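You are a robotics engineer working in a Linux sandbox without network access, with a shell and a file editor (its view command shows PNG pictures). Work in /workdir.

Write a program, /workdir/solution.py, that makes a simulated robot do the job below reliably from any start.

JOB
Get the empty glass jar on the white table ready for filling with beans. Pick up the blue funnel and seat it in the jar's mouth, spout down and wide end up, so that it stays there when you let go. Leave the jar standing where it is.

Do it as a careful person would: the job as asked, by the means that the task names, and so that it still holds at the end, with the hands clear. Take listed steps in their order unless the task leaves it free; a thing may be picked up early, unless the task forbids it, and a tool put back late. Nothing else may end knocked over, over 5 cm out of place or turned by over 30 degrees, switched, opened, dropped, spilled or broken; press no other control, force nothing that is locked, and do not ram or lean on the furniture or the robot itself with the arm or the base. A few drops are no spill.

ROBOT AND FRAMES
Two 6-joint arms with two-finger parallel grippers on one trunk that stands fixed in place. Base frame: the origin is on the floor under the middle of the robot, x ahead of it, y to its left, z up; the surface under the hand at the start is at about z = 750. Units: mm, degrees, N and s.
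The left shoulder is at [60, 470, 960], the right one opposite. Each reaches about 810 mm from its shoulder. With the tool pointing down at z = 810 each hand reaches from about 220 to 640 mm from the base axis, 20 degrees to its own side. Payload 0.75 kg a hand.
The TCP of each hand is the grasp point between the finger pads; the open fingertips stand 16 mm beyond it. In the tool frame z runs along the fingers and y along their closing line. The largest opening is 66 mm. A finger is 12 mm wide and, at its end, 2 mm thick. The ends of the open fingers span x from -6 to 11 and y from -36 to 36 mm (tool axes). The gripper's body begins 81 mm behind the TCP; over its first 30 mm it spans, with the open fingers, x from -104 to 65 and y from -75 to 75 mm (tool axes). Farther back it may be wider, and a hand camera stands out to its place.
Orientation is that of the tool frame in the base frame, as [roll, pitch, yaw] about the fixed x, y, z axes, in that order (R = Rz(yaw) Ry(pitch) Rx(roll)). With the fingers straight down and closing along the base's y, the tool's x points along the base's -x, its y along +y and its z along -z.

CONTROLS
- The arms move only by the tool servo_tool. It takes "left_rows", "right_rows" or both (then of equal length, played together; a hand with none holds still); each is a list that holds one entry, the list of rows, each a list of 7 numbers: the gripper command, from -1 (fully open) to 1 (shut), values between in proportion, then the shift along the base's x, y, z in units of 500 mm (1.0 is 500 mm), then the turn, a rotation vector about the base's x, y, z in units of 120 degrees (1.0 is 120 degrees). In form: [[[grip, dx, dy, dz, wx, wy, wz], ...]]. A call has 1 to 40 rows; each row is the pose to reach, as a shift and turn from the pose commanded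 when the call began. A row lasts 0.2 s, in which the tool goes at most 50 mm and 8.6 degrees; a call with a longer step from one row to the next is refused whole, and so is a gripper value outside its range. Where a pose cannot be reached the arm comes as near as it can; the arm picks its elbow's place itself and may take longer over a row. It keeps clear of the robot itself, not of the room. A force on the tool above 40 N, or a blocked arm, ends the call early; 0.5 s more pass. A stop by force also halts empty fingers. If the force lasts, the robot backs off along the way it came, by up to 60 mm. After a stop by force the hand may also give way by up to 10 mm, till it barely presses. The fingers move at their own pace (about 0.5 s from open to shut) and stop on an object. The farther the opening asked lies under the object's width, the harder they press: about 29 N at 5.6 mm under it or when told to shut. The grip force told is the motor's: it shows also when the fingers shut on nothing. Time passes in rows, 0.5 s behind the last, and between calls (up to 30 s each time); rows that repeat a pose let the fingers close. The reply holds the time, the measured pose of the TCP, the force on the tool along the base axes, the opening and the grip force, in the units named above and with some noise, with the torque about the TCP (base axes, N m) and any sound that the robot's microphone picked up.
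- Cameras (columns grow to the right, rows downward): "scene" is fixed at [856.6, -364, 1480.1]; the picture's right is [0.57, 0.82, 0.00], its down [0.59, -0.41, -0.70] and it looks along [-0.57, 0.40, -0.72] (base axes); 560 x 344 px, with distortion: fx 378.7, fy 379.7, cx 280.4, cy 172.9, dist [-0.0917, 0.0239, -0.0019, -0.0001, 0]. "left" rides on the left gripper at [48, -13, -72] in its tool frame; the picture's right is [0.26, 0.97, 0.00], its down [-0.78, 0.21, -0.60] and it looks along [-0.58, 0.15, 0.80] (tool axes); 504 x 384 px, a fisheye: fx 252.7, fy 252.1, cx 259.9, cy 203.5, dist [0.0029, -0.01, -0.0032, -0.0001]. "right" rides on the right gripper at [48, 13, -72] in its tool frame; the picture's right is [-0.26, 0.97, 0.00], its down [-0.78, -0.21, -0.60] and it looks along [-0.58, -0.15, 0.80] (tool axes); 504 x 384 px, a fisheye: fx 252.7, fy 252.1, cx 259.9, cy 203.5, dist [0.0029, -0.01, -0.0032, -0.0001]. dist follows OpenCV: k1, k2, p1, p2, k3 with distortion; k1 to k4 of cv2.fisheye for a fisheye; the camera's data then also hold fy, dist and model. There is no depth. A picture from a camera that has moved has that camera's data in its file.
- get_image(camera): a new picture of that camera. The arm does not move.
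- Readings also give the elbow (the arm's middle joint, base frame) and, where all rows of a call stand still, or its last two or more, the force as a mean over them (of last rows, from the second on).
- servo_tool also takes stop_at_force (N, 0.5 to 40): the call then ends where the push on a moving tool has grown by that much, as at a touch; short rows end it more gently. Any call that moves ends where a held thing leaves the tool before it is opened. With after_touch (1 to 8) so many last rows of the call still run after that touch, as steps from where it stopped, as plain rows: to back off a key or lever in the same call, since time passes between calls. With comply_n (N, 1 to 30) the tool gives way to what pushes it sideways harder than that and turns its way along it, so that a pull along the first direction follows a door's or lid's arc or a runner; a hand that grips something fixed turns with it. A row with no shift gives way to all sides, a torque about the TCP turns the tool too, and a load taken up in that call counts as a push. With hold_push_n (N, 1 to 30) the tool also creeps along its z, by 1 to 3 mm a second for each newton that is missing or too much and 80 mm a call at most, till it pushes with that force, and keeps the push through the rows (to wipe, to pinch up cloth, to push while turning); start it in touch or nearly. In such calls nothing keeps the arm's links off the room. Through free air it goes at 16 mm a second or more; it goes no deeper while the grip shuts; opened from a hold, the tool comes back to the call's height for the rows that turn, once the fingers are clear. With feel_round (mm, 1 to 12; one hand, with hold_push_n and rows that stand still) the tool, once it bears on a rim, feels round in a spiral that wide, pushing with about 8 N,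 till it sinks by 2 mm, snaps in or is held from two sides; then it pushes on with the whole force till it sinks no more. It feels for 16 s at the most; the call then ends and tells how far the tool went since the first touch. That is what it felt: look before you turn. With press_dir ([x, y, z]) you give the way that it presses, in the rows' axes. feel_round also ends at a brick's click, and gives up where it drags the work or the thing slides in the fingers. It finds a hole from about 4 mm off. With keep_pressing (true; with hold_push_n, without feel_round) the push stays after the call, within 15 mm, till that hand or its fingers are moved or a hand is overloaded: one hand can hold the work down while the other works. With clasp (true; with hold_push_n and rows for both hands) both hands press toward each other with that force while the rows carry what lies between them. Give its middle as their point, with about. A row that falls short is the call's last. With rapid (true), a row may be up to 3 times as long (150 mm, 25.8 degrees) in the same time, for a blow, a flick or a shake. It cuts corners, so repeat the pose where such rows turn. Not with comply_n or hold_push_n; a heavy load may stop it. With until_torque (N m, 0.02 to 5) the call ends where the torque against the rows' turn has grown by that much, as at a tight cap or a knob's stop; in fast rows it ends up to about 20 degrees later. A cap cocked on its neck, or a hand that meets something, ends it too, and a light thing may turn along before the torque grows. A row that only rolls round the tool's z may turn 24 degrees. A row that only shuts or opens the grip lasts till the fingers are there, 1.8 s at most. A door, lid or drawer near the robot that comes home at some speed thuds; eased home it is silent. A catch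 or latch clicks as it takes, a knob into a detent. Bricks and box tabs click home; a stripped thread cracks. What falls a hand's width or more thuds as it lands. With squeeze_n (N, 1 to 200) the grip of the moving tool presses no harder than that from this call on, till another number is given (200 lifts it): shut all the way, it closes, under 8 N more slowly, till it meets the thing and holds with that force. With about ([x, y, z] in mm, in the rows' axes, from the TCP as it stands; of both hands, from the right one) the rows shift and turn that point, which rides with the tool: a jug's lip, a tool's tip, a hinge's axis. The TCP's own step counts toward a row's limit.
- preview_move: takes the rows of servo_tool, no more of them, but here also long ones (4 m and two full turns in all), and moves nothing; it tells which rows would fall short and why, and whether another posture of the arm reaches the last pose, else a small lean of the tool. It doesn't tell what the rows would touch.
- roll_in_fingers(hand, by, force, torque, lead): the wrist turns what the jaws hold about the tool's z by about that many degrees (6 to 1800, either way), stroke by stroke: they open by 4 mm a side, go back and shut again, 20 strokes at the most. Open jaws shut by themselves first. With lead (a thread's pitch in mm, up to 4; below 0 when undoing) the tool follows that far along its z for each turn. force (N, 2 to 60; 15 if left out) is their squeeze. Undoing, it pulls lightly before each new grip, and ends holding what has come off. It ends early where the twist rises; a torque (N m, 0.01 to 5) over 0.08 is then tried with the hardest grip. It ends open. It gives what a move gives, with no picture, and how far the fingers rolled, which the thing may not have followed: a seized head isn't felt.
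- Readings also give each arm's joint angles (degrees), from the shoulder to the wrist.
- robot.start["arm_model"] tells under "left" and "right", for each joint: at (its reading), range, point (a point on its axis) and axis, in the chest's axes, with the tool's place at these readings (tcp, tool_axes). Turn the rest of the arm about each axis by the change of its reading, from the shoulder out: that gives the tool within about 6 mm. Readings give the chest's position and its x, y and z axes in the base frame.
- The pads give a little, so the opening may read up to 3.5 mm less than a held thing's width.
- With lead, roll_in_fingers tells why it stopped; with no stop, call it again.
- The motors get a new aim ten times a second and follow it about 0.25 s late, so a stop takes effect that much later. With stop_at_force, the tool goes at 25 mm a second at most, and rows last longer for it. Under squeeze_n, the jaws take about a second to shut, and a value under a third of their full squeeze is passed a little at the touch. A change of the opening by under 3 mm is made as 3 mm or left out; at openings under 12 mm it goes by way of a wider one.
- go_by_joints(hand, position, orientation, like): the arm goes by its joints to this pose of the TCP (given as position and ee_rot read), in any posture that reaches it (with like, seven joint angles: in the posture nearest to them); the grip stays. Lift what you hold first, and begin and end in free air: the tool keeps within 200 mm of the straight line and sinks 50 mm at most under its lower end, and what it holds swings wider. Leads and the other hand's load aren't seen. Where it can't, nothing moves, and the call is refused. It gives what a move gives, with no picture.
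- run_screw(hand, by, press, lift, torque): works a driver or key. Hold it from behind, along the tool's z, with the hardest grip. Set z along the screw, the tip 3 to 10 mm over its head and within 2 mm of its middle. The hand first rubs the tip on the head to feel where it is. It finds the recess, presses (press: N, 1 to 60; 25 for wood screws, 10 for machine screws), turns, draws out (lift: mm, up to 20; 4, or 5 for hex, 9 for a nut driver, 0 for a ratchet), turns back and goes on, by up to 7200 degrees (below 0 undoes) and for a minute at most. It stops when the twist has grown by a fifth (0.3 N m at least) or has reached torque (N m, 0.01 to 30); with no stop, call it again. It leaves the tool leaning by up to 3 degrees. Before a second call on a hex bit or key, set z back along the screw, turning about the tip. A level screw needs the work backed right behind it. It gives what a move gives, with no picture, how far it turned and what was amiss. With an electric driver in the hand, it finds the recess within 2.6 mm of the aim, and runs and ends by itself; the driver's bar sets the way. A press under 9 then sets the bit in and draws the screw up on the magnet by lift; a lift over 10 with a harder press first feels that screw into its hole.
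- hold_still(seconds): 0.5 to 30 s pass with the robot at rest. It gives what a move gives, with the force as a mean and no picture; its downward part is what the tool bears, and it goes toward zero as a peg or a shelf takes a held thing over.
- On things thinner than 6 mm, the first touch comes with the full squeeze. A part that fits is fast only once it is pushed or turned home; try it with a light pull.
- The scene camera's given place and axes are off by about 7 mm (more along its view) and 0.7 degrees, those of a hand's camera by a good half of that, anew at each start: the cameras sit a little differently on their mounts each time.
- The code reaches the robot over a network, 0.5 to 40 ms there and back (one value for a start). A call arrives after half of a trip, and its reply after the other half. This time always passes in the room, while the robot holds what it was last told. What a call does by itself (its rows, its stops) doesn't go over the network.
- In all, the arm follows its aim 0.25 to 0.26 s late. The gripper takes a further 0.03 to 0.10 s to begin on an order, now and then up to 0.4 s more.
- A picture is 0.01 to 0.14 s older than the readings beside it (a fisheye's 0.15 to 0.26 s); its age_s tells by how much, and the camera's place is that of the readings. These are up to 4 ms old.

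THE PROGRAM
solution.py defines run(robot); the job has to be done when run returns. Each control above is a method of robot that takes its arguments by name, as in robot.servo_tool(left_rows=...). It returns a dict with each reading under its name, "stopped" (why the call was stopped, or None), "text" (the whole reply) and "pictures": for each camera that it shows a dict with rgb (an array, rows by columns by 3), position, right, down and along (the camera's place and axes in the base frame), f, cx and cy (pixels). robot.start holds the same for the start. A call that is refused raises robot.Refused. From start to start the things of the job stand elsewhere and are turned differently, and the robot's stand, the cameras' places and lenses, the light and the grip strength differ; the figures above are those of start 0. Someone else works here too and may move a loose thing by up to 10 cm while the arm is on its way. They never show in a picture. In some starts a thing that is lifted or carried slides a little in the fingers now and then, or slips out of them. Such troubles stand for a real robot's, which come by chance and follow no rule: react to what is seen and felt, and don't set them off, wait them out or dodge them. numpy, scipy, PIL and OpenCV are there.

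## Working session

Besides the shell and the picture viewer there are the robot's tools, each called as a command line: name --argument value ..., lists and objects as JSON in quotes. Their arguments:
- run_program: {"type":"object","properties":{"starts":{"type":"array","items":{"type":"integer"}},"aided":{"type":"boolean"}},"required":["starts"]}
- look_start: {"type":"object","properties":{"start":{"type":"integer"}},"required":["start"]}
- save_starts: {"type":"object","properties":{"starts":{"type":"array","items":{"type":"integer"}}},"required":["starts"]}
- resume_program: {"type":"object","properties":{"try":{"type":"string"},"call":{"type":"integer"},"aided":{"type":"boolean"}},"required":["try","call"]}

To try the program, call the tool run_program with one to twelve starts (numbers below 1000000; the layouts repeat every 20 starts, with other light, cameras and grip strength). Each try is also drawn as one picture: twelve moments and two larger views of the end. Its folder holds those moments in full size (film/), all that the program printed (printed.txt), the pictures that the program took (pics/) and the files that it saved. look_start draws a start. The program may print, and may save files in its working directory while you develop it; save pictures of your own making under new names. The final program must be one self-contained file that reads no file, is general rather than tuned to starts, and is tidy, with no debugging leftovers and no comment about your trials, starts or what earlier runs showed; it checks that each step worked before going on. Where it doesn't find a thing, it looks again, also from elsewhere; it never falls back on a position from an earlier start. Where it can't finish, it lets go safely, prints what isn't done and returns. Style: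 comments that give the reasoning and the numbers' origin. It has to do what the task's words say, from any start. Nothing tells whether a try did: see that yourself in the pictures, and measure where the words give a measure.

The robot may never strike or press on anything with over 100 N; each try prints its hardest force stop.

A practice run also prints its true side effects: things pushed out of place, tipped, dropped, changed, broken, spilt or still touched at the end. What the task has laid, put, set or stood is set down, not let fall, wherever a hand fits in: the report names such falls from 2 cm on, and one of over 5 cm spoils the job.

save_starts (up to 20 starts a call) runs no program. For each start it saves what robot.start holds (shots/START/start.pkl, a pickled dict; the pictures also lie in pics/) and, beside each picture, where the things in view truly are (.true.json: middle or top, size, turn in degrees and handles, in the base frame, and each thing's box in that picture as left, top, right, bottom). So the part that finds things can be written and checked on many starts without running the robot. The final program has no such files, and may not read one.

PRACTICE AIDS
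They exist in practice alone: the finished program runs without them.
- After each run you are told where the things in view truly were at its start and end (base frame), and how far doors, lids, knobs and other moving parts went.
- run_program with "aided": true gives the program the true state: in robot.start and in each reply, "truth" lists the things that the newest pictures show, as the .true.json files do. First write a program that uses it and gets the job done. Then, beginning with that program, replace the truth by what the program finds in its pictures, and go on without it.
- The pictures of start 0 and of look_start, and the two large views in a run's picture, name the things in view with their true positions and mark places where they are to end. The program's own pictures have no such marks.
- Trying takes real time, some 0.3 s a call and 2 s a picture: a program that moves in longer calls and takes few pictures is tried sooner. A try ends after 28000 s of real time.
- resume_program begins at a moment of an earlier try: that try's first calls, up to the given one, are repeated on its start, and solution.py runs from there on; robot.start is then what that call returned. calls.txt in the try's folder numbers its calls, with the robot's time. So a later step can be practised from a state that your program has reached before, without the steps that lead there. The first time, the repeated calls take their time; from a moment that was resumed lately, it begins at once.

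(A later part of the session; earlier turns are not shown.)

```bash
cd /workdir; sed -n 330,700p solution.py
```

```text
    body = silhouette(view, FUNNEL_SOLIDS[:3], frame)
    tabs = silhouette(view, FUNNEL_SOLIDS[3:], frame) & ~body
    bare = ~binary_fill_holes(blob | view.covered)
    wrong = np.sum(blob & ~body & ~tabs) + np.sum(body & bare) + 0.4 * np.sum(tabs & bare)
    return 1 - wrong / max(blob.sum(), 1)


def funnel_match(view, blob, outline, frame):
    """The share of the outline that lies on the silhouette, lessened where the areas disagree."""
    near = max(1.0, 0.8 / view.pixel_size(frame[:3, 3]))
    on_line = np.mean(np.exp(-(outline.misses(FUNNEL_SOLIDS, frame) / near) ** 2 / 2))
    return on_line * np.clip(overlap(view, blob, frame), 0, 1)


def track_funnel(view, guess, trust):
    """The funnel's pose near a guess, and how well it matches the picture."""
    expected = silhouette(view, FUNNEL_SOLIDS, guess)
    _, labels = cv2.connectedComponents(view.blue.astype(np.uint8))
    blob = view.blue & np.isin(labels, labels[expected & view.blue])
    blob &= grown(expected, min(60, 30 / view.pixel_size(guess[:3, 3])))
    frame, match = guess, 0.0
    for reach in (6.0, 2.0):        # the first fit tells where the holes are
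        outline = funnel_outline(view, blob | silhouette(view, HOLES, frame), guess[:3, 3])
        if outline is not None:
            frame = fit_funnel(outline, guess, trust, bore_outline(view, frame), reach, frame)
            match = funnel_match(view, blob, outline, frame)
    return frame, match


def blue_blobs(view):
    """Blue regions that have about the funnel's size, if they lie on the table within reach."""
    count, labels = cv2.connectedComponents(grown(view.blue, 2).astype(np.uint8))
    for label in range(1, count):
        blob = view.blue & (labels == label)
        pixel = np.argwhere(blob).mean(0)[::-1]
        spot = view.on_level(pixel, TABLE_Z + 45)[0]
        area = blob.sum() * view.pixel_size(spot) ** 2      # a whole funnel shows 4000 to 7000 mm2
        if 100 < spot[0] < 950 and abs(spot[1]) < 900 and 1500 < area < 20000:
            outline = funnel_outline(view, blob, spot)
            if outline is not None:
                yield blob, outline, pixel


def likeliest(view, outline, pixel, frames, count):
    """Of these poses at their own heights, the few that are likeliest for an outline.  Each is laid
    on it by how far its silhouette reaches in each direction, with shift and size left free.  That
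    is too rough to tell the tabs apart, so each is followed by its twin with the tabs swapped."""
    frames = np.array(frames)
    middles = frames[:, :3, 3] - 20 * frames[:, :3, 2]      # about the middle of its silhouette
    ray = view.rays(pixel)[0]
    depths = (middles[:, 2:] - view.origin[2]) / ray[2]
    frames[:, :3, 3] += view.origin + depths * ray - middles
    corners = FUNNEL_CORNERS @ np.swapaxes(frames[:, :3, :3], 1, 2) + frames[:, None, :3, 3]
    ways = ring(1, 0, 24)[:, :2]
    reach = (outline.points @ ways.T).max(0)
    reaches = (outline.flat(corners - view.origin).astype(np.float32) @ ways.T.astype(np.float32)).max(1)
    shifts = (reach - reaches) @ ways / 12
    sizes = reach.mean() / reaches.mean(1, keepdims=True)
    misses = np.abs(sizes * reaches + shifts @ ways.T - reach).mean(1) / reach.mean() + (sizes[:, 0] - 1) ** 2
    frames[:, :3, 3] += depths * shifts @ outline.axes[:, :2].T / outline.scale
    chosen = []
    for _ in range(count):
        best = frames[np.argmin(misses)]
        for twin in (best, best @ TABS_SWAPPED):
            chosen.append(twin)
            misses[turned(frames, twin) < 37] = np.inf
    return chosen


def read_blob(view, blob, outline, guess):
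    """Fit the funnel to a blue region.  A fit counts for less the farther it has to leave the
    height and the tilt that it began with."""
    tilting = 0.1 if 20 < tilt_of(guess) < 170 else 0.25 if view.fisheye else 0.5
    frame = fit_funnel(outline, guess, [0.02, 0.02, 0.15 if view.fisheye else 0.3, tilting, tilting, 0.03], reach=4)
    strayed = ((tilt_of(frame) - tilt_of(guess)) / 25) ** 2 + ((frame[2, 3] - guess[2, 3]) / 45) ** 2
    return funnel_match(view, blob, outline, frame) * math.exp(-strayed / 2), frame


def over_jar(view, pixel, jar):
    """Whether a funnel that shows at this pixel may be sitting in the jar."""
    return jar is not None and np.linalg.norm(view.on_level(pixel, SEAT_Z - 10)[0, :2] - jar[:2, 3]) < 70


def find_funnel(view, others=(), jar=None):
    """The funnel's pose in this view, or None.  One silhouette can fit a standing and a lying
    funnel alike, so other views of it help to choose."""
    readings = []
    for blob, outline, pixel in blue_blobs(view):
        for likelihood, frames in POSE_KINDS + [SEATED_KIND] * int(over_jar(view, pixel, jar)):
            for guess in likeliest(view, outline, pixel, frames, 1 if len(frames) < 50 else 4):
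                match, frame = read_blob(view, blob, outline, guess)
                readings += [(match * likelihood, frame)] * int(match > 0.5)
    readings = sorted(readings, key=lambda reading: -reading[0])[:8]
    scores = np.array([match for match, _ in readings])
    for other in others:
        seconds = np.zeros(len(readings))
        for blob, outline, pixel in blue_blobs(other):
            for i, (_, frame) in enumerate(readings):
                guess = likeliest(other, outline, pixel, [frame], 1)[0]
                if np.linalg.norm(gap(frame, guess)[0]) < 80:
                    match, second = read_blob(other, blob, outline, guess)
                    seconds[i] = max(seconds[i], match * (angle(frame[:3, 2], second[:3, 2]) < 20 * DEG))
        scores *= 0.3 + seconds
    return readings[np.argmax(scores)][1] if readings else None

# ------------------------------------------------------------------------------------ the jar
# Its frame: origin in the middle of the mouth, z up, x toward a corner of the eight-sided body.
# Clear glass shows as thin dark lines where its wall is seen edge-on, and its floor as a grey patch.


def octagon(radius, z):
    corners = ring(radius, z, 8)
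    sides = np.roll(corners, -1, 0) - corners
    shares = (np.arange(8) + 0.5) / 8
    return ((corners[:, None] + shares[:, None] * sides[:, None]).reshape(-1, 3),
            np.repeat(unit(sides), 8, 0))


def circle(radius, z):
    return ring(radius, z, 64), np.cross(UP, ring(1, 0, 64))


UPRIGHTS = np.vstack([ring(54, z, 8) for z in np.linspace(-95, -40, 4)])
JAR_LINES = [circle(40.5, -2.5), circle(36.8, -17), octagon(53.5, -26), octagon(53.5, -111),
             octagon(54.5, -107), (UPRIGHTS, np.tile(UP, (len(UPRIGHTS), 1)))]
JAR_POINTS, JAR_TANGENTS = (np.vstack(part) for part in zip(*JAR_LINES))
JAR_PART = np.concatenate([[i] * len(points) for i, (points, _) in enumerate(JAR_LINES)])
LIP, NECK, SHOULDER, FLOOR, BASE, UPRIGHT = range(6)


class Glass:
    """How much a picture looks like the jar's lines, at any pixel and across any direction."""

    def __init__(self, view, hidden=None, blur=1.1):
        self.view = view
        grey = np.minimum(view.rgb.max(2) * 0.5 + view.rgb.mean(2) * 0.5, 1.15)
        slopes = [gaussian_filter(grey, blur, order=order) * blur ** sum(order)
                  for order in ((0, 2), (1, 1), (2, 0), (0, 1), (1, 0))]
        # Only the table can show through the glass: wide dark areas are something else.
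        ground = cv2.morphologyEx(grey, cv2.MORPH_CLOSE, np.ones((7, 7)))
        open_ = cv2.erode(((ground > 0.55) & ~view.blue).astype(np.uint8), np.ones((5, 5))) > 0
        if hidden is not None:
            open_ &= ~hidden
        self.maps = np.dstack(slopes + [np.ones_like(grey)]) * open_[..., None]

    def read(self, pixels, normals):
        """Line strength, step strength (lighter along the normal) and whether the pixel is in view."""
        shape = pixels.shape[:-1]
        flat = pixels.reshape(-1, shape[-1], 2).astype(np.float32)
        values = np.vstack([cv2.remap(self.maps[..., 3 * i:3 * i + 3], flat, None, cv2.INTER_LINEAR)
                            .reshape(-1, 3).T for i in (0, 1)])
        xx, xy, yy, x, y, seen = values.reshape(6, *shape)
        nx, ny = normals[..., 0], normals[..., 1]
        across = xx * nx * nx + 2 * xy * nx * ny + yy * ny * ny
        askew = np.abs(xx + yy - across) + np.abs((yy - xx) * nx * ny + xy * (nx * nx - ny * ny))
        step = x * nx + y * ny
        line = across - askew - 0.5 * np.abs(step)
        step = step - np.abs(y * nx - x * ny) - np.abs(across)
        return np.clip(line / 0.05, 0, 1), np.clip(step / 0.025, 0, 1), seen

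    def trace(self, points, tangents):
        """Pixels of points on the jar's lines, and the lines' normals there, pointing outward."""
        pixels = self.view.project(points)
        return pixels, unit(self.view.project(points + tangents) - pixels)[..., ::-1] * [-1, 1]

    def evidence(self, pixels, normals, part):
        line, step, seen = self.read(pixels, normals)
        return np.where(part == FLOOR, 0.7 * step, line), seen

    def fit(self, guess, trust, reach=4.0):
        """Draw the model onto the lines near it.  trust holds what leaving the guess costs per mm
        and per degree.  Gives the pose, the share of the lines in view that are found there, and
        the share of them that is in view."""
        x, steps = np.zeros(6), np.arange(-2, 2.1, 0.2)
        for width in np.geomspace(reach, 0.8, 12):
            frame = nudged(guess, x)
            points = place(frame, JAR_POINTS)
            pixels, normals = self.trace(points, JAR_TANGENTS @ frame[:3, :3].T)
            found, _ = self.evidence(pixels + (steps * width)[:, None, None] * normals, normals, JAR_PART)
            found = found * np.exp(-steps ** 2 / 2)[:, None]
            offset = width * steps @ found / (found.sum(0) + 1e-6)
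            weight = found.max(0)
            slopes = np.column_stack([((self.view.project(place(nudged(frame, d), JAR_POINTS)) - pixels)
                                       * normals).sum(1) for d in np.eye(6)])
            x += np.linalg.solve(slopes.T * weight @ slopes + np.diag(trust) ** 2,
                                 1.3 * slopes.T @ (weight * offset) - np.square(trust) * x)
        frame = nudged(guess, x)
        return (frame, *self.match(frame))

    def match(self, frame):
        pixels, normals = self.trace(place(frame, JAR_POINTS), JAR_TANGENTS @ frame[:3, :3].T)
        found, seen = self.evidence(pixels + np.arange(-1, 1.1, 0.5)[:, None, None] * normals, normals, JAR_PART)
        seen = seen.min(0) > 0.9
        return found.max(0)[seen].sum() / max(seen.sum(), 40), seen.mean()

    def search(self, low, high, step):
        """Likely poses of the jar, standing on the table between these corners, best first."""
        xs, ys = np.arange(low[0], high[0], step), np.arange(low[1], high[1], step)
        spots = np.stack(np.meshgrid(xs, ys, [TABLE_Z + JAR_HEIGHT], indexing="ij"), -1).reshape(-1, 3)
        pixels = self.view.project(spots)
        shown = np.flatnonzero(((pixels > 0) & (pixels < self.view.size)).all(1))
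        scores = np.zeros((3, len(spots)))
        for k, score in enumerate(scores):
            axes = turn(UP * k * 15 * DEG)
            points, tangents = JAR_POINTS[::3] @ axes.T, JAR_TANGENTS[::3] @ axes.T
            for some in np.array_split(shown, len(shown) // 3000 + 1):
                if len(some):
                    score[some] = self.evidence(*self.trace(spots[some, None] + points, tangents),
                                                JAR_PART[::3])[0].mean(1)
        best = scores.max(0).reshape(len(xs), len(ys))
        peaks = np.flatnonzero((best == cv2.dilate(best, np.ones((5, 5)))) & (best > 0.03))
        return [pose(turn(UP * scores[:, i].argmax() * 15 * DEG), spots[i])
                for i in sorted(peaks, key=lambda i: -best.flat[i])[:8]]


def find_jar(view, low=(170, -560), high=(800, 560), hidden=None):
    """The jar's pose, if the picture shows it standing between these corners.  Of the model's
    lines a jar shows about half, other things a quarter at the most."""
    pixel = view.pixel_size(np.r_[np.add(low, high) / 2, TABLE_Z + JAR_HEIGHT])
    starts = Glass(view, hidden, max(1.3, 1.5 / pixel)).search(low, high, 4.0)
    glass = Glass(view, hidden, max(0.9, 0.9 / pixel))
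    trust = [0.1, 0.1, 0.3, 0.6, 0.6, 0.1] if view.fisheye else [0.1, 0.1, 3, 9, 9, 0.1]
    best, least = None, 0.32
    for start, yaw in itertools.product(starts, (0, 15, 30)):
        frame, found, seen = glass.fit(start @ pose(turn(UP * yaw * DEG), 0), trust, max(2.0, 3 / pixel))
        if found * min(seen / 0.75, 1) > least:
            best, least = frame, found * min(seen / 0.75, 1)
    return best


def track_jar(view, guess, trust, hidden=None):
    pixel = view.pixel_size(guess[:3, 3])
    return Glass(view, hidden, max(0.9, 0.9 / pixel)).fit(guess, trust, max(1.5, 3 / pixel))


# ------------------------------------------------------------------------------------ the arms

FULL_OPENING = 66.0
FINGER_TIP = 16.0
# A finger's end, from its outline in the hand cameras: (z, least x, most x, inner y, outer y),
# y counted from the pad's face.
FINGER_SECTIONS = [(FINGER_TIP, -4.0, 5.6, -0.65, 1.3), (-29.0, -18.5, 15.3, 3.0, 18.8)]
FINGER_BOUNDS = [(18, -7, 9, -3, 4), (-10, -25, 16, -3, 28), (-45, -40, 28, -3, 50), (-70, -70, 0, -3, 50)]
# Half the angle by which a joint's command has to turn back before the joint follows (friction).
JOINT_SLACK = np.array([0.15, 0.9, 0.45, 0.12, 0.2, 0.2]) * DEG
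LONGEST_ROW = (48, 8.3)     # mm and degrees, just under what servo_tool takes
PARKED = np.array([0, -10, 100, 0, 90, 0]) * DEG


def hand_points(opening):
    """Points on the hand, in the tool frame: fingertips, fingers, camera, body and wrist."""
    return np.array([*itertools.product((-5, 6), (-opening / 2 - 3, opening / 2 + 3), [FINGER_TIP]),
                     *itertools.product((-18, 16), (-opening / 2 - 20, opening / 2 + 20), [-30]),
                     *itertools.product((30, 68), (-33, 33), [-58]),
                     *itertools.product((-104, -50, 10, 65), (-75, -25, 25, 75), (-81, -111)),
                     *itertools.product((-45, 45), (-45, 45), (-160, -220))], float)


def about_y(a):
    c, s, o = np.cos(a), np.sin(a), np.zeros_like(a)
    return np.moveaxis(np.array([[c, o, s], [o, o + 1, o], [-s, o, c]]), (0, 1), (-2, -1))


def about_z(a):
    c, s, o = np.cos(a), np.sin(a), np.zeros_like(a)
    return np.moveaxis(np.array([[c, -s, o], [s, c, o], [o, o, o + 1]]), (0, 1), (-2, -1))


def finger_solids(opening, sections=FINGER_SECTIONS):
    return [np.array([(x, side * (opening / 2 + y), z) for z, x0, x1, y0, y1 in sections
                      for x in (x0, x1) for y in (y0, y1)]) for side in (-1, 1)]


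class Trouble(Exception):
    """A step did not work; the job goes on with a fresh look at the table."""


class Arm:
    """One arm with its gripper and camera.  Joint angles here are geometric, alike for both arms:
    bearing, upper arm from the vertical, elbow bend, forearm roll, wrist bend, hand roll."""

    def __init__(self, robot, side, readings):
        self.robot, self.side, self.readings = robot, side, readings
        model = robot.start["arm_model"][side]
        shoulder, elbow, wrist = np.array(model["point"], float)[[1, 3, 5]]
        self.shoulder = shoulder + robot.start["chest position"]
        self.upper, self.fore = np.linalg.norm(elbow - shoulder), np.linalg.norm(wrist - elbow)
        self.hand = np.linalg.norm(model["tcp"] - wrist)
        self.slack = np.zeros(6)        # where in its slack each joint's command stands
        self.grip = -1.0
        self.held = None                # the funnel's pose in the tool frame, while it is held
        camera = np.array(robot.start["pictures"][side]["position"], float)
        self.mount = place(np.linalg.inv(self.tool), camera)     # the camera in the tool frame
        self.mount_proof = 0

    @property
    def tool(self):
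        axes = Rotation.from_euler("xyz", self.readings[self.side + "_ee_rot"], degrees=True)
        return pose(axes.as_matrix(), self.readings[self.side + "_position"])

    @property
    def opening(self):
        return self.readings[self.side + "_grip_width"]

    @property
    def load(self):
        """The held funnel's pose."""
        return self.tool @ self.held

    @property
    def grasp(self):
        """The tool's pose in the held funnel's frame."""
        return np.linalg.inv(self.held)

    def joints(self, tool):
        """Joint angles for a pose or a stack of poses, elbow up and wrist bent downward."""
        to_wrist = tool[..., :3, 3] - self.hand * tool[..., :3, 2] - self.shoulder
        span = np.linalg.norm(to_wrist, axis=-1)
        bend = np.arccos(np.clip((span ** 2 - self.upper ** 2 - self.fore ** 2)
                                 / (2 * self.upper * self.fore), -1, 1))
        bearing = np.arctan2(to_wrist[..., 1], to_wrist[..., 0])
        lean = (np.arccos(to_wrist[..., 2] / span)
                - np.arctan2(self.fore * np.sin(bend), self.upper + self.fore * np.cos(bend)))
        m = np.swapaxes(about_z(bearing) @ about_y(lean + bend), -1, -2) @ tool[..., :3, :3]
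        return np.stack([bearing, lean, bend, np.arctan2(m[..., 1, 2], m[..., 0, 2]),
                         np.arccos(np.clip(m[..., 2, 2], -1, 1)),
                         np.arctan2(m[..., 2, 1], -m[..., 2, 0])], -1)

    def tool_at(self, q):
        upper = about_z(q[0]) @ about_y(q[1])
        fore = upper @ about_y(q[2])
        axes = fore @ about_z(q[3]) @ about_y(q[4]) @ about_z(q[5])
        return pose(axes, self.shoulder + self.upper * upper[:, 2] + self.fore * fore[:, 2]
                    + self.hand * axes[:, 2])

    def strain(self, tools, spare=0.0):
        """Cost of poses: 0 in the middle of the joints' ranges, 1 for each joint at its last
        usable angle, infinite beyond.  The usable angles keep some degrees off the joints' stops,
        off the stretched elbow and off the straight wrist, where the arm is hard to steer."""
        q = self.joints(tools) / DEG
        last = np.array([[-120, -85, 30, -150, 14, -166], [120, 77, 155, 150, 120, 166]])
        easy = np.array([[-90, -40, 55, -60, 40, -120], [90, 65, 130, 60, 100, 120]])
        over = np.maximum(((q[..., None, :] - easy) / (last - easy)).max(-2), 0)
        return np.where(over.max(-1) > 1 + spare, np.inf, (over ** 2).sum(-1))

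    def play(self, path, **options):
        """Run through these joint angles, a row each.  Each joint's command leads by its slack in
        the way that the joint goes, else a joint that turns back would stay behind by 2 cm."""
        start = self.joints(self.tool)
        origin, slack, before, rows = self.tool_at(start), self.slack, start, []
        last = origin
        for q in path:
            slack = np.clip(slack + 12 * (q - before), -JOINT_SLACK, JOINT_SLACK)
            aim, before = self.tool_at(q + slack - self.slack), q
            for step in between(last, aim, math.ceil(max(*np.divide(apart(last, aim), LONGEST_ROW), 1))):
                shift, spin = gap(origin, step)
                rows.append([self.grip, *(shift / 500).tolist(), *(spin / DEG / 120).tolist()])
            last = aim
        reply = self.robot.servo_tool(**{self.side + "_rows": [rows + rows[-1:]]}, **options)
        self.readings.update(reply)
        # A joint that has stuck stands in its slack by what it is behind; one that has run, at the edge.
        reached = self.joints(self.tool)
        stuck = np.exp(-np.abs(reached - start) / (0.6 * DEG))
        self.slack = np.clip(slack + stuck * (before - reached), -JOINT_SLACK, JOINT_SLACK)
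        if reply["stopped"]:
            raise Trouble(f"the {self.side} arm was stopped: {reply['stopped']}")

    def raised(self, tool):
        """The pose lifted till the hand and what it holds are above all things."""
        lift = TRAVEL_Z - place(tool, hand_points(FULL_OPENING))[:, 2].min()
        if self.held is not None:
```

```bash
cd /workdir; sed -n 700,1000p solution.py
```

```text
        if self.held is not None:
            lift = max(lift, CARRY_Z - place(tool @ self.held, FUNNEL_POINTS)[:, 2].min())
        return shifted(tool, UP * max(0.0, lift))

    def travel(self, goal):
        """A long move above all things.  The joints go in step, which keeps them in their ranges."""
        self.move(self.raised(self.tool), within=10)
        aim = self.joints(self.raised(goal))
        while True:
            start = self.joints(self.tool)
            way = [self.tool_at(q) for q in np.linspace(start, aim, 12)]
            pace = 38 if self.held is None else 25
            count = math.ceil(11 * np.divide(list(map(apart, way, way[1:])), (pace, 7)).max() + 1e-6)
            path = np.linspace(start, aim, count + 1)[1:23]     # under half a turn a call
            self.play([self.joints(self.raised(self.tool_at(q))) for q in path])
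            if count <= 22:
                return

    def park(self):
        """Fold up beside the shoulder, out of the other arm's way."""
        if np.linalg.norm(gap(self.tool, self.tool_at(PARKED))[0]) > 40:
            self.travel(self.tool_at(PARKED))

    def move(self, goal, pace=20.0, within=1.5):
        """A straight move, repeated until the reading is that near to the goal."""
        for _ in range(4):
            distance, degrees = apart(self.tool, goal)
            if distance < within and degrees < max(1, within / 2):
                return
            count = min(math.ceil(max(distance / pace, degrees / 5)), 25)
            self.play([self.joints(step) for step in between(self.tool, goal, count)])

    def set_fingers(self, opening, **options):
        self.grip = float(np.clip(1 - 2 * opening / FULL_OPENING, -1, 1))
        self.play([self.joints(self.tool)] * 2, **options)

    def look(self):
        picture = self.robot.get_image(camera=self.side)["pictures"][self.side]
        view = View(picture)
        self.find_mount(view)
        view.origin = place(self.tool, self.mount)
        view.covered = grown(view.dark, 1) & silhouette(view, finger_solids(self.opening, FINGER_BOUNDS), self.tool)
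        return view

    def find_mount(self, view):
        """The camera may sit up to 2 cm off its stated place; the outlines of the open fingers tell
        by how much.  The picture in which most of their 250 or so edge points fit counts."""
        if self.opening < FULL_OPENING - 3 or self.mount_proof > 220:
            return
        tool, solids = self.tool, finger_solids(self.opening)
        view.origin = place(tool, self.mount)
        tips = view.project(place(tool, [(0, side * self.opening / 2, 10) for side in (-1, 1)]))
        edge = view.outline(cv2.GaussianBlur(view.rgb[..., 2], (0, 0), 0.6) < 0.4)
        edge = edge[np.linalg.norm(edge[:, None] - tips, axis=2).min(1) < 55]
        if len(edge) < 120:
            return
        outline = Outline(view, edge)

        def misses(offset):
            return outline.misses(solids, shifted(tool, -tool[:3, :3] @ offset))

        guesses = sorted(itertools.product(np.arange(-16.0, 17, 4), repeat=3),
                         key=lambda offset: np.minimum(np.abs(misses(offset)), 4).mean())
        fit = min((least_squares(misses, guess, loss="cauchy") for guess in guesses[:5]),
                  key=lambda result: result.cost)
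        proof = np.sum(np.abs(fit.fun) < 1)
        if proof > max(self.mount_proof, 150) and np.linalg.norm(fit.x) < 32:
            self.mount, self.mount_proof = self.mount + fit.x, proof



# ------------------------------------------------------------------------------------ planning
# The funnel is wider than the fingers open, so they pinch its wall, one inside and one outside.
# Where its mouth is out of reach (upside down, or facing away), they take its spout and lay it
# down anew.  A grasp is the tool's pose in the funnel's frame.

WALL_SLOPE = 10 * DEG       # the band under the rim tapers by this much
WALL_DEPTH = 14.0           # the band is 26 mm deep, then the cone would meet the inner finger
WALL_OPENING = 36.0         # leaves 17 mm on either side of the wall
SPOUT_MIDDLE = -63.0        # the 12 mm wide fingers then keep off the cone
SPOUT_OPENING = 48.0        # leaves 10 mm on either side of the spout
SPOUT_DEPTH = 6.0           # of the fingertips past the spout's axis, which lies 15 mm over the table
FIRST_LOOK = 110.0          # from here the whole funnel shows, even 3 cm off its expected place
HOVER = 70.0                # over the seat; the spout then clears the jar's mouth by 28 mm
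PLINTH_X, PLINTH_Z = 170.0, 835.0       # front and top of the plate that the arms stand on
STANDING = poses_tilted([0], [0], range(0, 360, 10))
# On its side, mouth toward the arms; at 80 degrees its band lies flat and the hand has more room.
LYING = poses_tilted([LYING_TILT, 80], ROLLS, range(105, 256, 30))


def wall_grasp(bearing, lean, side):
    """Pinching the wall at this bearing and leaning along it; a positive lean lowers the camera.
    side tells which finger is outside."""
    outward = np.array([math.cos(bearing), math.sin(bearing), 0])
    down = -UP * math.cos(WALL_SLOPE) - outward * math.sin(WALL_SLOPE)
    y = side * (outward * math.cos(WALL_SLOPE) - UP * math.sin(WALL_SLOPE))
    z = turn(-y * lean) @ down
    middle = outward * (FUNNEL_RADIUS - 0.7) + down * WALL_DEPTH / 2
    return pose(np.column_stack([np.cross(y, z), y, z]),
                middle - z * (FINGER_TIP - WALL_DEPTH / 2 / math.cos(lean)))


def spout_grasp(bearing, slant):
    """Across the spout, slanted from its end toward this bearing.  With a positive slant the wide
    end points away from the camera."""
    axes = turn(UP * bearing) @ turn([0, slant, 0])
    return pose(axes, UP * SPOUT_MIDDLE - axes[:, 2] * (FINGER_TIP - SPOUT_DEPTH))


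def wall_grasps():
    """All grasps with their costs.  The tabs cover 32 degrees to either side of the x axis, and
    a finger 20 more.  The camera sees the funnel and the jar best with a slight positive lean."""
    grasps, costs = [], []
    for half, offset, lean, side in itertools.product((90, 270), range(-35, 36, 10), range(-55, 46, 10), (-1, 1)):
        grasps.append(wall_grasp((half + offset) * DEG, lean * DEG, side))
        costs.append(0.2 * (offset / 35) ** 2 + ((lean - 15) / (25 if lean > 15 else 55)) ** 2)
    return np.array(grasps), np.array(costs)


WALL_GRASPS, WALL_COSTS = wall_grasps()
# Slanted further, the funnel would leave the picture on one side, and meet the fingers on the other.
SPOUT_GRASPS = np.array([spout_grasp(bearing * DEG, slant * DEG) for bearing in range(0, 360, 10)
                         for slant in (-60, -50, -40, 40, 50, 60, 70, 80, 90, 98)])


def by_wall(grasps):
    """Whether a grasp, or a stack of like ones, is of the wall: those of the spout are near the axis."""
    return bool(np.linalg.norm(grasps[..., :2, 3], axis=-1).min() > FUNNEL_RADIUS / 2)


def opening_for(grasps):
    return WALL_OPENING if by_wall(grasps) else SPOUT_OPENING


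def stood_off(funnel, grasps, distance):
    """The tool drawn back from a grasp, or from a stack of them.  From the wall it goes half-way
    between the directions of the fingers and of the wall, which both lie in the wall's plane."""
    closing, along = grasps[..., :3, 1], grasps[..., :3, 2]
    wall = unit(UP - closing * closing[..., 2:]) if by_wall(grasps) else 0
    return funnel @ shifted(grasps, distance * unit(wall - along))


def clutter_in(view):
    """Places of the coloured things on the table (bowls, a sponge), all under 6 cm high."""
    rgb = cv2.GaussianBlur(view.rgb, (0, 0), 1.0)
    coloured = (np.ptp(rgb, axis=2) > 0.2) & ~grown(view.blue, 4)
    spots = view.on_level(np.argwhere(coloured)[::5, ::-1], TABLE_Z + 35)[:, :2]
    return cKDTree(np.vstack([spots, [(-1e4, 0)]]))


def bare_table(view, spots):
    """For each spot, whether the picture shows nothing but the table's white for 6 cm around."""
    grey = cv2.GaussianBlur(view.rgb, (0, 0), 0.8)
    plain = (grey.min(2) > 0.6) & (np.ptp(grey, axis=2) < 0.1)
    pixels = view.project(spots[:, None] + np.vstack([ring(r, 0, 16) for r in (12, 28, 44, 60)]))
    return (view.shows(pixels) & (sample(plain * 1.0, pixels) > 0.5)).all(1)


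class Planner:
    """Weighs arm poses against the joints' ranges and the things on the table.  A cost of 1 is
    about that of a joint at the end of its range, or of a hand within 1 cm of something."""

    def __init__(self, arms):
        self.arms = arms
        self.jar = self.clutter = self.bare = None
        self.failed = []        # tool poses of grasps that did not hold

    def take_in(self, views):
        """Note the things to keep clear of, and the bare spots that both arms reach.  Those well
        in from the table's edge come first, so that a funnel that tips over stays on the table."""
        self.clutter = clutter_in(views[0])
        spots = np.array([*itertools.product(range(300, 560, 20), range(-300, 301, 20), [TABLE_Z])])
        spots = spots[np.any([bare_table(view, spots) for view in views], 0)
                      & (self.clutter.query(spots[:, :2])[0] > 110)]
        self.bare = spots[np.argsort(np.hypot(spots[:, 0] - 390, spots[:, 1]) + np.abs(spots[:, 1]))]

    def seats(self):
        """The funnel in the jar, in all turns about its axis."""
        return shifted(STANDING, [*self.jar[:2, 3], SEAT_Z - TABLE_Z - FUNNEL_HEIGHT])

    def rests(self, grasps, funnel):
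        """The poses in which these grasps can put the funnel down, and the cost of going on from
        each.  They are on a few bare spots that leave a hand room beside the jar, or for want of
        one where the funnel was picked up."""
        spots = []
        for spot in self.bare[np.linalg.norm(self.bare[:, :2] - self.jar[:2, 3], axis=1) > 170]:
            if len(spots) < 6 and all(np.linalg.norm(spot - other) > 130 for other in spots):
                spots.append(spot)
        spots = np.array(spots or [funnel[:3, 3]]) * [1, 1, 0]
        seating = {arm: self.seating(arm) for arm in self.arms}
        onward = [min((self.picking(arm, shifted(STANDING[0], spot), WALL_GRASPS) + seating[arm]).min()
                      for arm in self.arms) + 0.25 * rank for rank, spot in enumerate(spots)]
        frames = STANDING if by_wall(grasps) else LYING
        return np.vstack([shifted(frames, spot) for spot in spots]), np.repeat(onward, len(frames))

    def cost(self, arm, tools, opening):
        points = hand_points(opening) @ np.swapaxes(tools[..., :3, :3], -1, -2) + tools[..., None, :3, 3]
        x, z = points[..., 0], points[..., 2]
        to_jar = np.maximum(np.linalg.norm(points[..., :2] - self.jar[:2, 3], axis=-1) - JAR_RADIUS,
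                            z - TABLE_Z - JAR_HEIGHT)
        room = np.min([z - TABLE_Z, to_jar, np.maximum(x - PLINTH_X, z - PLINTH_Z)], 0).min(-1)
        low = (z < TABLE_Z + 70) & (room > 0)[..., None]
        near = np.full(z.shape, np.inf)
        near[low] = self.clutter.query(points[low][:, :2], distance_upper_bound=35)[0]
        return (arm.strain(tools) + np.where(room < 5, np.inf, (np.maximum(40 - room, 0) / 30) ** 2)
                + 2 * np.clip(1 - near.min(-1) / 35, 0, 1))

    def picking(self, arm, funnel, grasps):
        """Cost of each grasp: looking, coming near, gripping and lifting."""
        tools = funnel @ grasps
        stages = [stood_off(funnel, grasps, FIRST_LOOK), stood_off(funnel, grasps, 45), tools,
                  shifted(tools, UP * (CARRY_Z - TABLE_Z))]
        tried = sum((np.linalg.norm(tools[:, :3, 3] - tool[:3, 3], axis=1) < 30) & (turned(tools, tool) < 25)
                    for tool in self.failed)
        return np.max([self.cost(arm, stage, opening_for(grasps)) for stage in stages], 0) + tried

    def setting(self, arm, targets, grasps):
        """Cost of bringing the funnel down to each of the targets with each of the grasps."""
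        tools = targets[:, None] @ grasps
        height = max(HOVER, CARRY_Z + FUNNEL_HEIGHT - targets[0, 2, 3])
        return np.maximum(self.cost(arm, tools, opening_for(grasps)), arm.strain(shifted(tools, UP * height)))

    def seating(self, arm):
        """Cost of seating with each wall grasp.  The jar may stand 2 cm farther off than it seems."""
        away = 20 * unit((self.jar[:3, 3] - arm.shoulder) * [1, 1, 0])
        near, far = (self.setting(arm, shifted(self.seats(), shift), WALL_GRASPS).min(0) for shift in (0, away))
        return WALL_COSTS + np.minimum((near + far) / 2, near + 1.5)

    def choose(self, funnel, busy=None):
        """The arm and the grasp for the next pick, and whether it leads straight to the jar; None
        if all are out of reach.  Where one arm can't reach both things with ease, it pays to put
        the funnel down between the arms first."""
        sunk = TABLE_Z - lowest(funnel)     # a camera's error, unless the funnel lies on something
        funnel = shifted(funnel, UP * sunk) if sunk > -30 else funnel
        options = []
        ways = [(WALL_GRASPS, WALL_COSTS + 1)]      # putting it down costs one more pick, or two
        ways += [(SPOUT_GRASPS, 2.5)] * (tilt_of(funnel) > 40)
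        for grasps, detour in ways:
            rests, onward = self.rests(grasps, funnel)
            for arm in self.arms:
                # A slight liking for the hand's present pose keeps the choice from flipping between equals.
                unlike = np.minimum(turned(funnel @ grasps, arm.tool) / 40, 1) if arm is busy else 1
                picking = self.picking(arm, funnel, grasps) + 0.6 * unlike
                if by_wall(grasps):
                    options.append((picking + self.seating(arm), arm, grasps, True))
                costs, some = picking + detour, np.isfinite(picking)
                if some.any():
                    costs[some] += (self.setting(arm, rests, grasps[some]) + onward[:, None]).min(0)
                    options.append((costs, arm, grasps, False))
        costs, arm, grasps, direct = min(options, key=lambda option: option[0].min())
        return (arm, grasps[np.argmin(costs)], direct) if np.isfinite(costs.min()) else None


# ------------------------------------------------------------------------------------ the job

# What leaving the expected pose costs in a fit, per mm and per degree (see fit_funnel).
NEAR_TRUST = [0.25, 0.25, 0.25, 0.8, 0.8, 0.5]
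HELD_TRUST = [0.3, 0.3, 0.3, 0.4, 0.4, 0.4]
JAR_TRUST = [0.5, 0.5, 0.7, 4, 4, 2]
LOOKOUTS = [("left", 120), ("right", -120), ("left", 400), ("right", -400)]     # (hand, y)
ATTEMPTS = 14       # a fall can cost four: the fall, laying down, changing hands and seating


def seating_error(funnel, jar):
    """Tilt (degrees), sideways offset and height (mm) of the funnel against its seat in the jar."""
    in_jar = np.linalg.inv(jar) @ funnel
    waist = place(in_jar, [0, 0, -SEAT_HEIGHT])
    return tilt_of(in_jar), np.linalg.norm(waist[:2]), waist[2]


class Job:
    """The fixed camera tells where to go, to 2 or 3 cm.  All finer work is done on what the working
    hand's camera shows, so that the errors of the hand's reading cancel."""

    def __init__(self, robot):
        self.robot = robot
        readings = dict(robot.start)
        self.arms = {side: Arm(robot, side, readings) for side in ("left", "right")}
        self.planner = Planner(list(self.arms.values()))
        self.picked_at = None

    # ---- finding things

    def scene(self):
        picture = self.robot.get_image(camera="scene")["pictures"]["scene"]
        return View(picture)

    def lookouts(self):
        """Fresh views of the table: as the arms stand, then with both out of the fixed camera's
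        way, then from a hand held over each part of the table."""
        yield [self.scene()] + [arm.look() for arm in self.arms.values()]
        self.park()
        yield [self.scene()] + [arm.look() for arm in self.arms.values()]
        for side, y in LOOKOUTS:
            self.go(self.arms[side], pose(turn([0, math.pi, 0]), [290, y, 1040]))
            yield [self.arms[side].look(), self.scene()]

    def survey(self):
        """Find the jar, the things to keep clear of, and the funnel, whose pose it gives."""
        lack = "no camera shows the jar"
        for views in self.lookouts():
```

```bash
cd /workdir; sed -n 1000,1290p solution.py
```

```text
        for views in self.lookouts():
            # A closer look at the jar still counts if this one agrees with it, or if the jar is hard to
            # make out, as it is with the funnel in it.
            jar = next((jar for jar in map(find_jar, views) if jar is not None), self.planner.jar)
            if self.planner.jar is None or apart(jar, self.planner.jar)[0] > 35:
                self.planner.jar = jar
            if jar is None:
                continue
            self.planner.take_in(views)
            lack = "no camera shows the funnel where it can be grasped"
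            for view in views:
                funnel = find_funnel(view, [other for other in views if other is not view], self.planner.jar)
                if funnel is not None and self.planner.choose(funnel) is not None:
                    return funnel
        raise Trouble(lack)

    def park(self, but=None):
        for arm in self.arms.values():
            if arm is not but:
                arm.park()

    def go(self, arm, goal):
        self.park(but=arm)
        arm.travel(goal)
        arm.move(goal, within=6)

    # ---- picking up

    def pick(self, funnel):
        """Pick the funnel up.  Gives the arm, and whether it can go straight on to the jar."""
        arm, grasp, direct, funnel = self.line_up(funnel)
        arm.set_fingers(opening_for(grasp))
        try:
            for distance, near in ((80, 12), (42, 4), (0, 3)):
                funnel = self.close_in(arm, funnel, grasp, distance, near)
            arm.set_fingers(0)
            arm.held = np.linalg.inv(arm.tool) @ funnel
            if not self.check_hold(arm, arm.look()):
                raise Trouble("the funnel has shifted as the fingers shut")
        except Trouble:
            self.planner.failed.append(funnel @ grasp)
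            self.let_go(arm, funnel, grasp, FIRST_LOOK)
            raise
        self.picked_at = funnel
        # The plinth overhangs the table, and could strip the funnel off the fingers.
        overhang = PLINTH_X + 25 - place(funnel, FUNNEL_POINTS)[:, 0].min()
        if overhang > 0:
            arm.move(shifted(arm.tool, (overhang, 0, 8)), pace=10, within=6)
        arm.move(arm.raised(arm.tool), pace=15, within=10)
        return arm, direct

    def line_up(self, funnel):
        """Bring a hand before the best grasp, as judged from that hand's own view of the funnel,
        which may have been moved while the arm was on its way."""
        busy = None
        for _ in range(5):
            choice = self.planner.choose(funnel, busy)
            if choice is None:
                raise Trouble("no grasp of the funnel is within reach")
            arm, grasp, _ = choice
            post = stood_off(funnel, grasp, FIRST_LOOK)
            if arm is busy and np.less(apart(arm.tool, post), (60, 30)).all():
                return *choice, funnel
            self.go(arm, post)
            busy, view = arm, arm.look()
            funnel = find_funnel(view, [self.scene()], self.planner.jar)
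            if funnel is None:
                raise Trouble("the funnel is not where it was seen")
            middle = self.planner.jar[:2, 3]
            if np.linalg.norm(funnel[:2, 3] - middle) < 220:        # near enough to be in the hand's way
                jar = find_jar(view, middle - 50, middle + 50)
                self.planner.jar = self.planner.jar if jar is None else jar
        raise Trouble("the funnel is somewhere else at each look")

    def close_in(self, arm, funnel, grasp, distance, near):
        """Go to this distance from the grasp, correcting by the hand's camera till it is that near."""
        for _ in range(3):
            goal = stood_off(funnel, grasp, distance)
            if not np.isfinite(arm.strain(goal, spare=0.3)):
                raise Trouble("the grasp has turned out to be out of reach")
            arm.move(goal, pace=12, within=near * 0.7)
            seen, match = track_funnel(arm.look(), funnel, NEAR_TRUST)
            if match < 0.45 or np.greater(apart(seen, funnel), (20, 15)).any():
                raise Trouble("the funnel is not where it was a moment ago")
            funnel = seen
            if np.less(apart(arm.tool, stood_off(funnel, grasp, distance)), (near, 6)).all():
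                break
        return funnel

    @staticmethod
    def check_hold(arm, view):
        """Measure how the funnel sits in the fingers; False if the picture does not tell.  Where it
        slides, it turns about their closing line.  Shut on its wall they read about 2 mm, empty 0."""
        best, frame = 0.0, None
        for twist in (0, 12, -12, 25, -25, 40, -40):
            pivot = pose(turn([0, twist * DEG, 0]), UP * 9) @ pose(np.eye(3), -UP * 9)
            seen, match = track_funnel(view, arm.tool @ pivot @ arm.held, HELD_TRUST)
            if match > best + 0.1:
                best, frame = match, seen
            if best > 0.65:
                break
        if arm.opening < 0.6 and best < 0.65:
            arm.held = None
            raise Trouble("the funnel is not in the fingers")
        if best > 0.4:
            arm.held = np.linalg.inv(arm.tool) @ frame
        return best > 0.4

    @staticmethod
    def let_go(arm, funnel, grasp, distance):
        """Open the fingers and draw them back the way that they came."""
        arm.held = None
        arm.set_fingers(opening_for(grasp))
        arm.move(stood_off(funnel, grasp, distance), pace=15, within=8)

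    # ---- setting down

    def easiest(self, arm, targets, onward=0):
        """The target for the held funnel that suits the arm best, or None if all are out of reach."""
        costs = self.planner.setting(arm, targets, arm.grasp[None])[:, 0] + onward
        return targets[np.argmin(costs + turned(targets, arm.load) / 500)] if np.isfinite(costs.min()) else None

    def viewpoint(self, arm, view, hover, visited):
        """A tool pose from which the hand's camera sees the jar past the held funnel: near the hover,
        since the reading's errors change with the posture, and not where it has looked in vain."""
        hidden = grown(view.blue | view.dark, 12) * 1.0
        jar = JAR_POINTS[::3] + [*self.planner.jar[:2, 3], TABLE_Z + JAR_HEIGHT]
        points = np.vstack([jar + shift for shift in ring(20, 0, 4)])       # it may stand a little off

        def merit(step):
            tool = nudged(hover, step) @ arm.grasp
            pixels = view.project(place(arm.tool @ np.linalg.inv(tool), points))
            shown = np.mean(view.shows(pixels) & (sample(hidden, pixels) < 0.5))
            known = any(np.less(apart(tool, other), (40, 15)).all() for other in visited)
            effort = np.linalg.norm(step[:3]) / 500 + np.linalg.norm(step[3:]) / 150 + 0.2 * arm.strain(tool)
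            return shown - effort - 0.3 * known

        shifts = np.vstack([ring(r, 0, 16) for r in (5, 35, 65, 95)])
        spins = np.vstack([(0, 0, 0), ring(18, 0, 8), 25 * UP, -25 * UP])
        return nudged(hover, max(map(np.hstack, itertools.product(shifts, spins)), key=merit)) @ arm.grasp

    def sight_jar(self, arm, view):
        """Carry the funnel to beside the jar and measure the jar with the hand's own camera.  Gives
        the seat, or None if the jar can't be reached or seen with this grasp."""
        visited = []
        for attempt in range(3):
            seat = self.easiest(arm, self.planner.seats())
            if seat is None:
                return None
            visited.append(self.viewpoint(arm, view, shifted(seat, UP * HOVER), visited))
            self.go(arm, visited[-1])
            view = arm.look()
            if not self.check_hold(arm, view):
                return None
            jar = find_jar(view, seat[:2, 3] - 60, seat[:2, 3] + 60, self.in_the_way(arm, view))
            if jar is not None:
                self.planner.jar = jar
                seat[:2, 3] = jar[:2, 3]
                if np.isfinite(arm.strain(shifted(seat, UP * HOVER) @ arm.grasp, spare=0.4)):
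                    return seat
                continue
            # It may have been moved: look farther around, then with the fixed camera.
            jar = find_jar(view, seat[:2, 3] - 150, seat[:2, 3] + 150, self.in_the_way(arm, view))
            jar = find_jar(self.scene()) if jar is None else jar
            if jar is None and attempt == 1:
                arm.park()
                jar, view = find_jar(self.scene()), arm.look()
            if jar is not None:
                self.planner.jar = jar
        return None

    @staticmethod
    def in_the_way(arm, view):
        return grown(silhouette(view, FUNNEL_SOLIDS, arm.load), 4)

    def seat(self, arm, seat):
        """Lower the funnel into the jar's mouth, let go, and check that it sits there well."""
        jar = self.planner.jar

        def over_seat(height):
            """The tool's pose for this height, and the jar's as it will seem from there.  The hand's
            reading is askew by as much as the jar seems to lean, so the jar drifts as the hand moves."""
            lean = swing(UP, jar[:3, 2])
            goal = pose(lean @ seat[:3, :3], place(jar, UP * (SEAT_HEIGHT + height))) @ arm.grasp
            shift = gap(arm.tool, goal)[0]
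            return shifted([goal, jar], lean.T @ shift - shift)

        for height, near in ((HOVER, 8), (30, 4), (13, 2.5)):
            for _ in range(3):
                goal, expected = over_seat(height)
                arm.move(goal, pace=12, within=near * 0.7)
                view = arm.look()
                if not self.check_hold(arm, view):
                    raise Trouble("the funnel has shifted in the fingers")
                jar, found, seen = track_jar(view, expected, JAR_TRUST, self.in_the_way(arm, view))
                tilt, offset, above = seating_error(arm.load, jar)
                if seen > 0.1 and found < 0.2:
                    raise Trouble("the jar is not where it was a moment ago")
                if tilt < 3 and offset < near and abs(above - height) < near + 1:
                    break
        # Pressing on would cock the funnel and drag the jar, so it is let go at the first touch.
        goal, jar = over_seat(1)
        self.lower(arm, goal)
        funnel = arm.load
        self.let_go(arm, funnel, arm.grasp, 60)
        funnel, match = track_funnel(arm.look(), funnel, HELD_TRUST)
        tilt, offset, above = seating_error(funnel, jar)
        if match < 0.5 or tilt > 9 or offset > 12 or abs(above) > 10:
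            raise Trouble("the funnel does not sit well")

    def put_down(self, arm):
        """Stand the funnel on its spout, or lay it on its side if it is held by the spout.  With no
        bare spot in reach, it goes back as it was found."""
        target = self.easiest(arm, *self.planner.rests(arm.grasp, self.picked_at))
        target = self.picked_at if target is None else target
        self.go(arm, shifted(target, UP * 40) @ arm.grasp)
        self.check_hold(arm, arm.look())
        # The table is met within 18 mm of where the hand's reading has it.
        arm.move(shifted(target, UP * 18) @ arm.grasp, pace=10, within=3)
        self.check_hold(arm, arm.look())
        self.lower(arm, shifted(arm.tool, -UP * 36))
        self.let_go(arm, arm.load, arm.grasp, FIRST_LOOK)

    def lower(self, arm, goal):
        """Go to the goal in 3 mm steps, or until the funnel touches.  The force reading is too rough
        to tell that.  It shows as the funnel riding up in the fingers, or the hand staying behind
        its aim; in free air these come to about 0.5 and 3 mm."""
        free, start = arm.held, arm.tool
        for aim in between(start, goal, math.ceil(apart(start, goal)[0] / 3)):
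            arm.play([arm.joints(aim)])
            self.check_hold(arm, arm.look())
            rise, behind = lowest(arm.load) - lowest(arm.tool @ free), arm.tool[2, 3] - aim[2, 3]
            if rise + max(behind, 0) / 3 > 2.2:
                return

    # ---- the whole

    def holder(self):
        return next((arm for arm in self.arms.values() if arm.held is not None), None)

    def attempt(self):
        """Go on from how things stand.  True once the funnel sits in the jar and the hands are clear."""
        arm, direct = self.holder(), True
        if arm is None:
            for hand in self.arms.values():
                if hand.grip > -1:
                    hand.move(hand.raised(hand.tool), within=10)
                    hand.set_fingers(FULL_OPENING)
            arm, direct = self.pick(self.survey())
        else:
            arm.move(arm.raised(arm.tool), pace=15, within=10)
        view = arm.look()
        fit_to_seat = self.check_hold(arm, view) and direct and by_wall(arm.grasp)
        seat = self.sight_jar(arm, view) if fit_to_seat else None
        if seat is None:
            self.put_down(arm)
            return False
        self.seat(arm, seat)
        self.park()
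        view = self.scene()
        funnel = find_funnel(view, jar=self.planner.jar)
        if funnel is not None and not over_jar(view, view.project(funnel[:3, 3]), self.planner.jar):
            raise Trouble("the funnel has not stayed in the jar")
        return True

    def withdraw(self):
        """Put the funnel down if it is still held, and take the hands out of the way."""
        if self.holder() is not None:
            self.put_down(self.holder())
        self.park()


def run(robot):
    job = Job(robot)
    for _ in range(ATTEMPTS):
        try:
            if job.attempt():
                print("The funnel sits in the jar's mouth.")
                return
        except (Trouble, robot.Refused) as trouble:
            print(f"Looking again: {trouble}")
    try:
        job.withdraw()
    except (Trouble, robot.Refused) as trouble:
        print(f"Could not withdraw: {trouble}")
    print("Not done: the funnel does not sit in the jar.")
```

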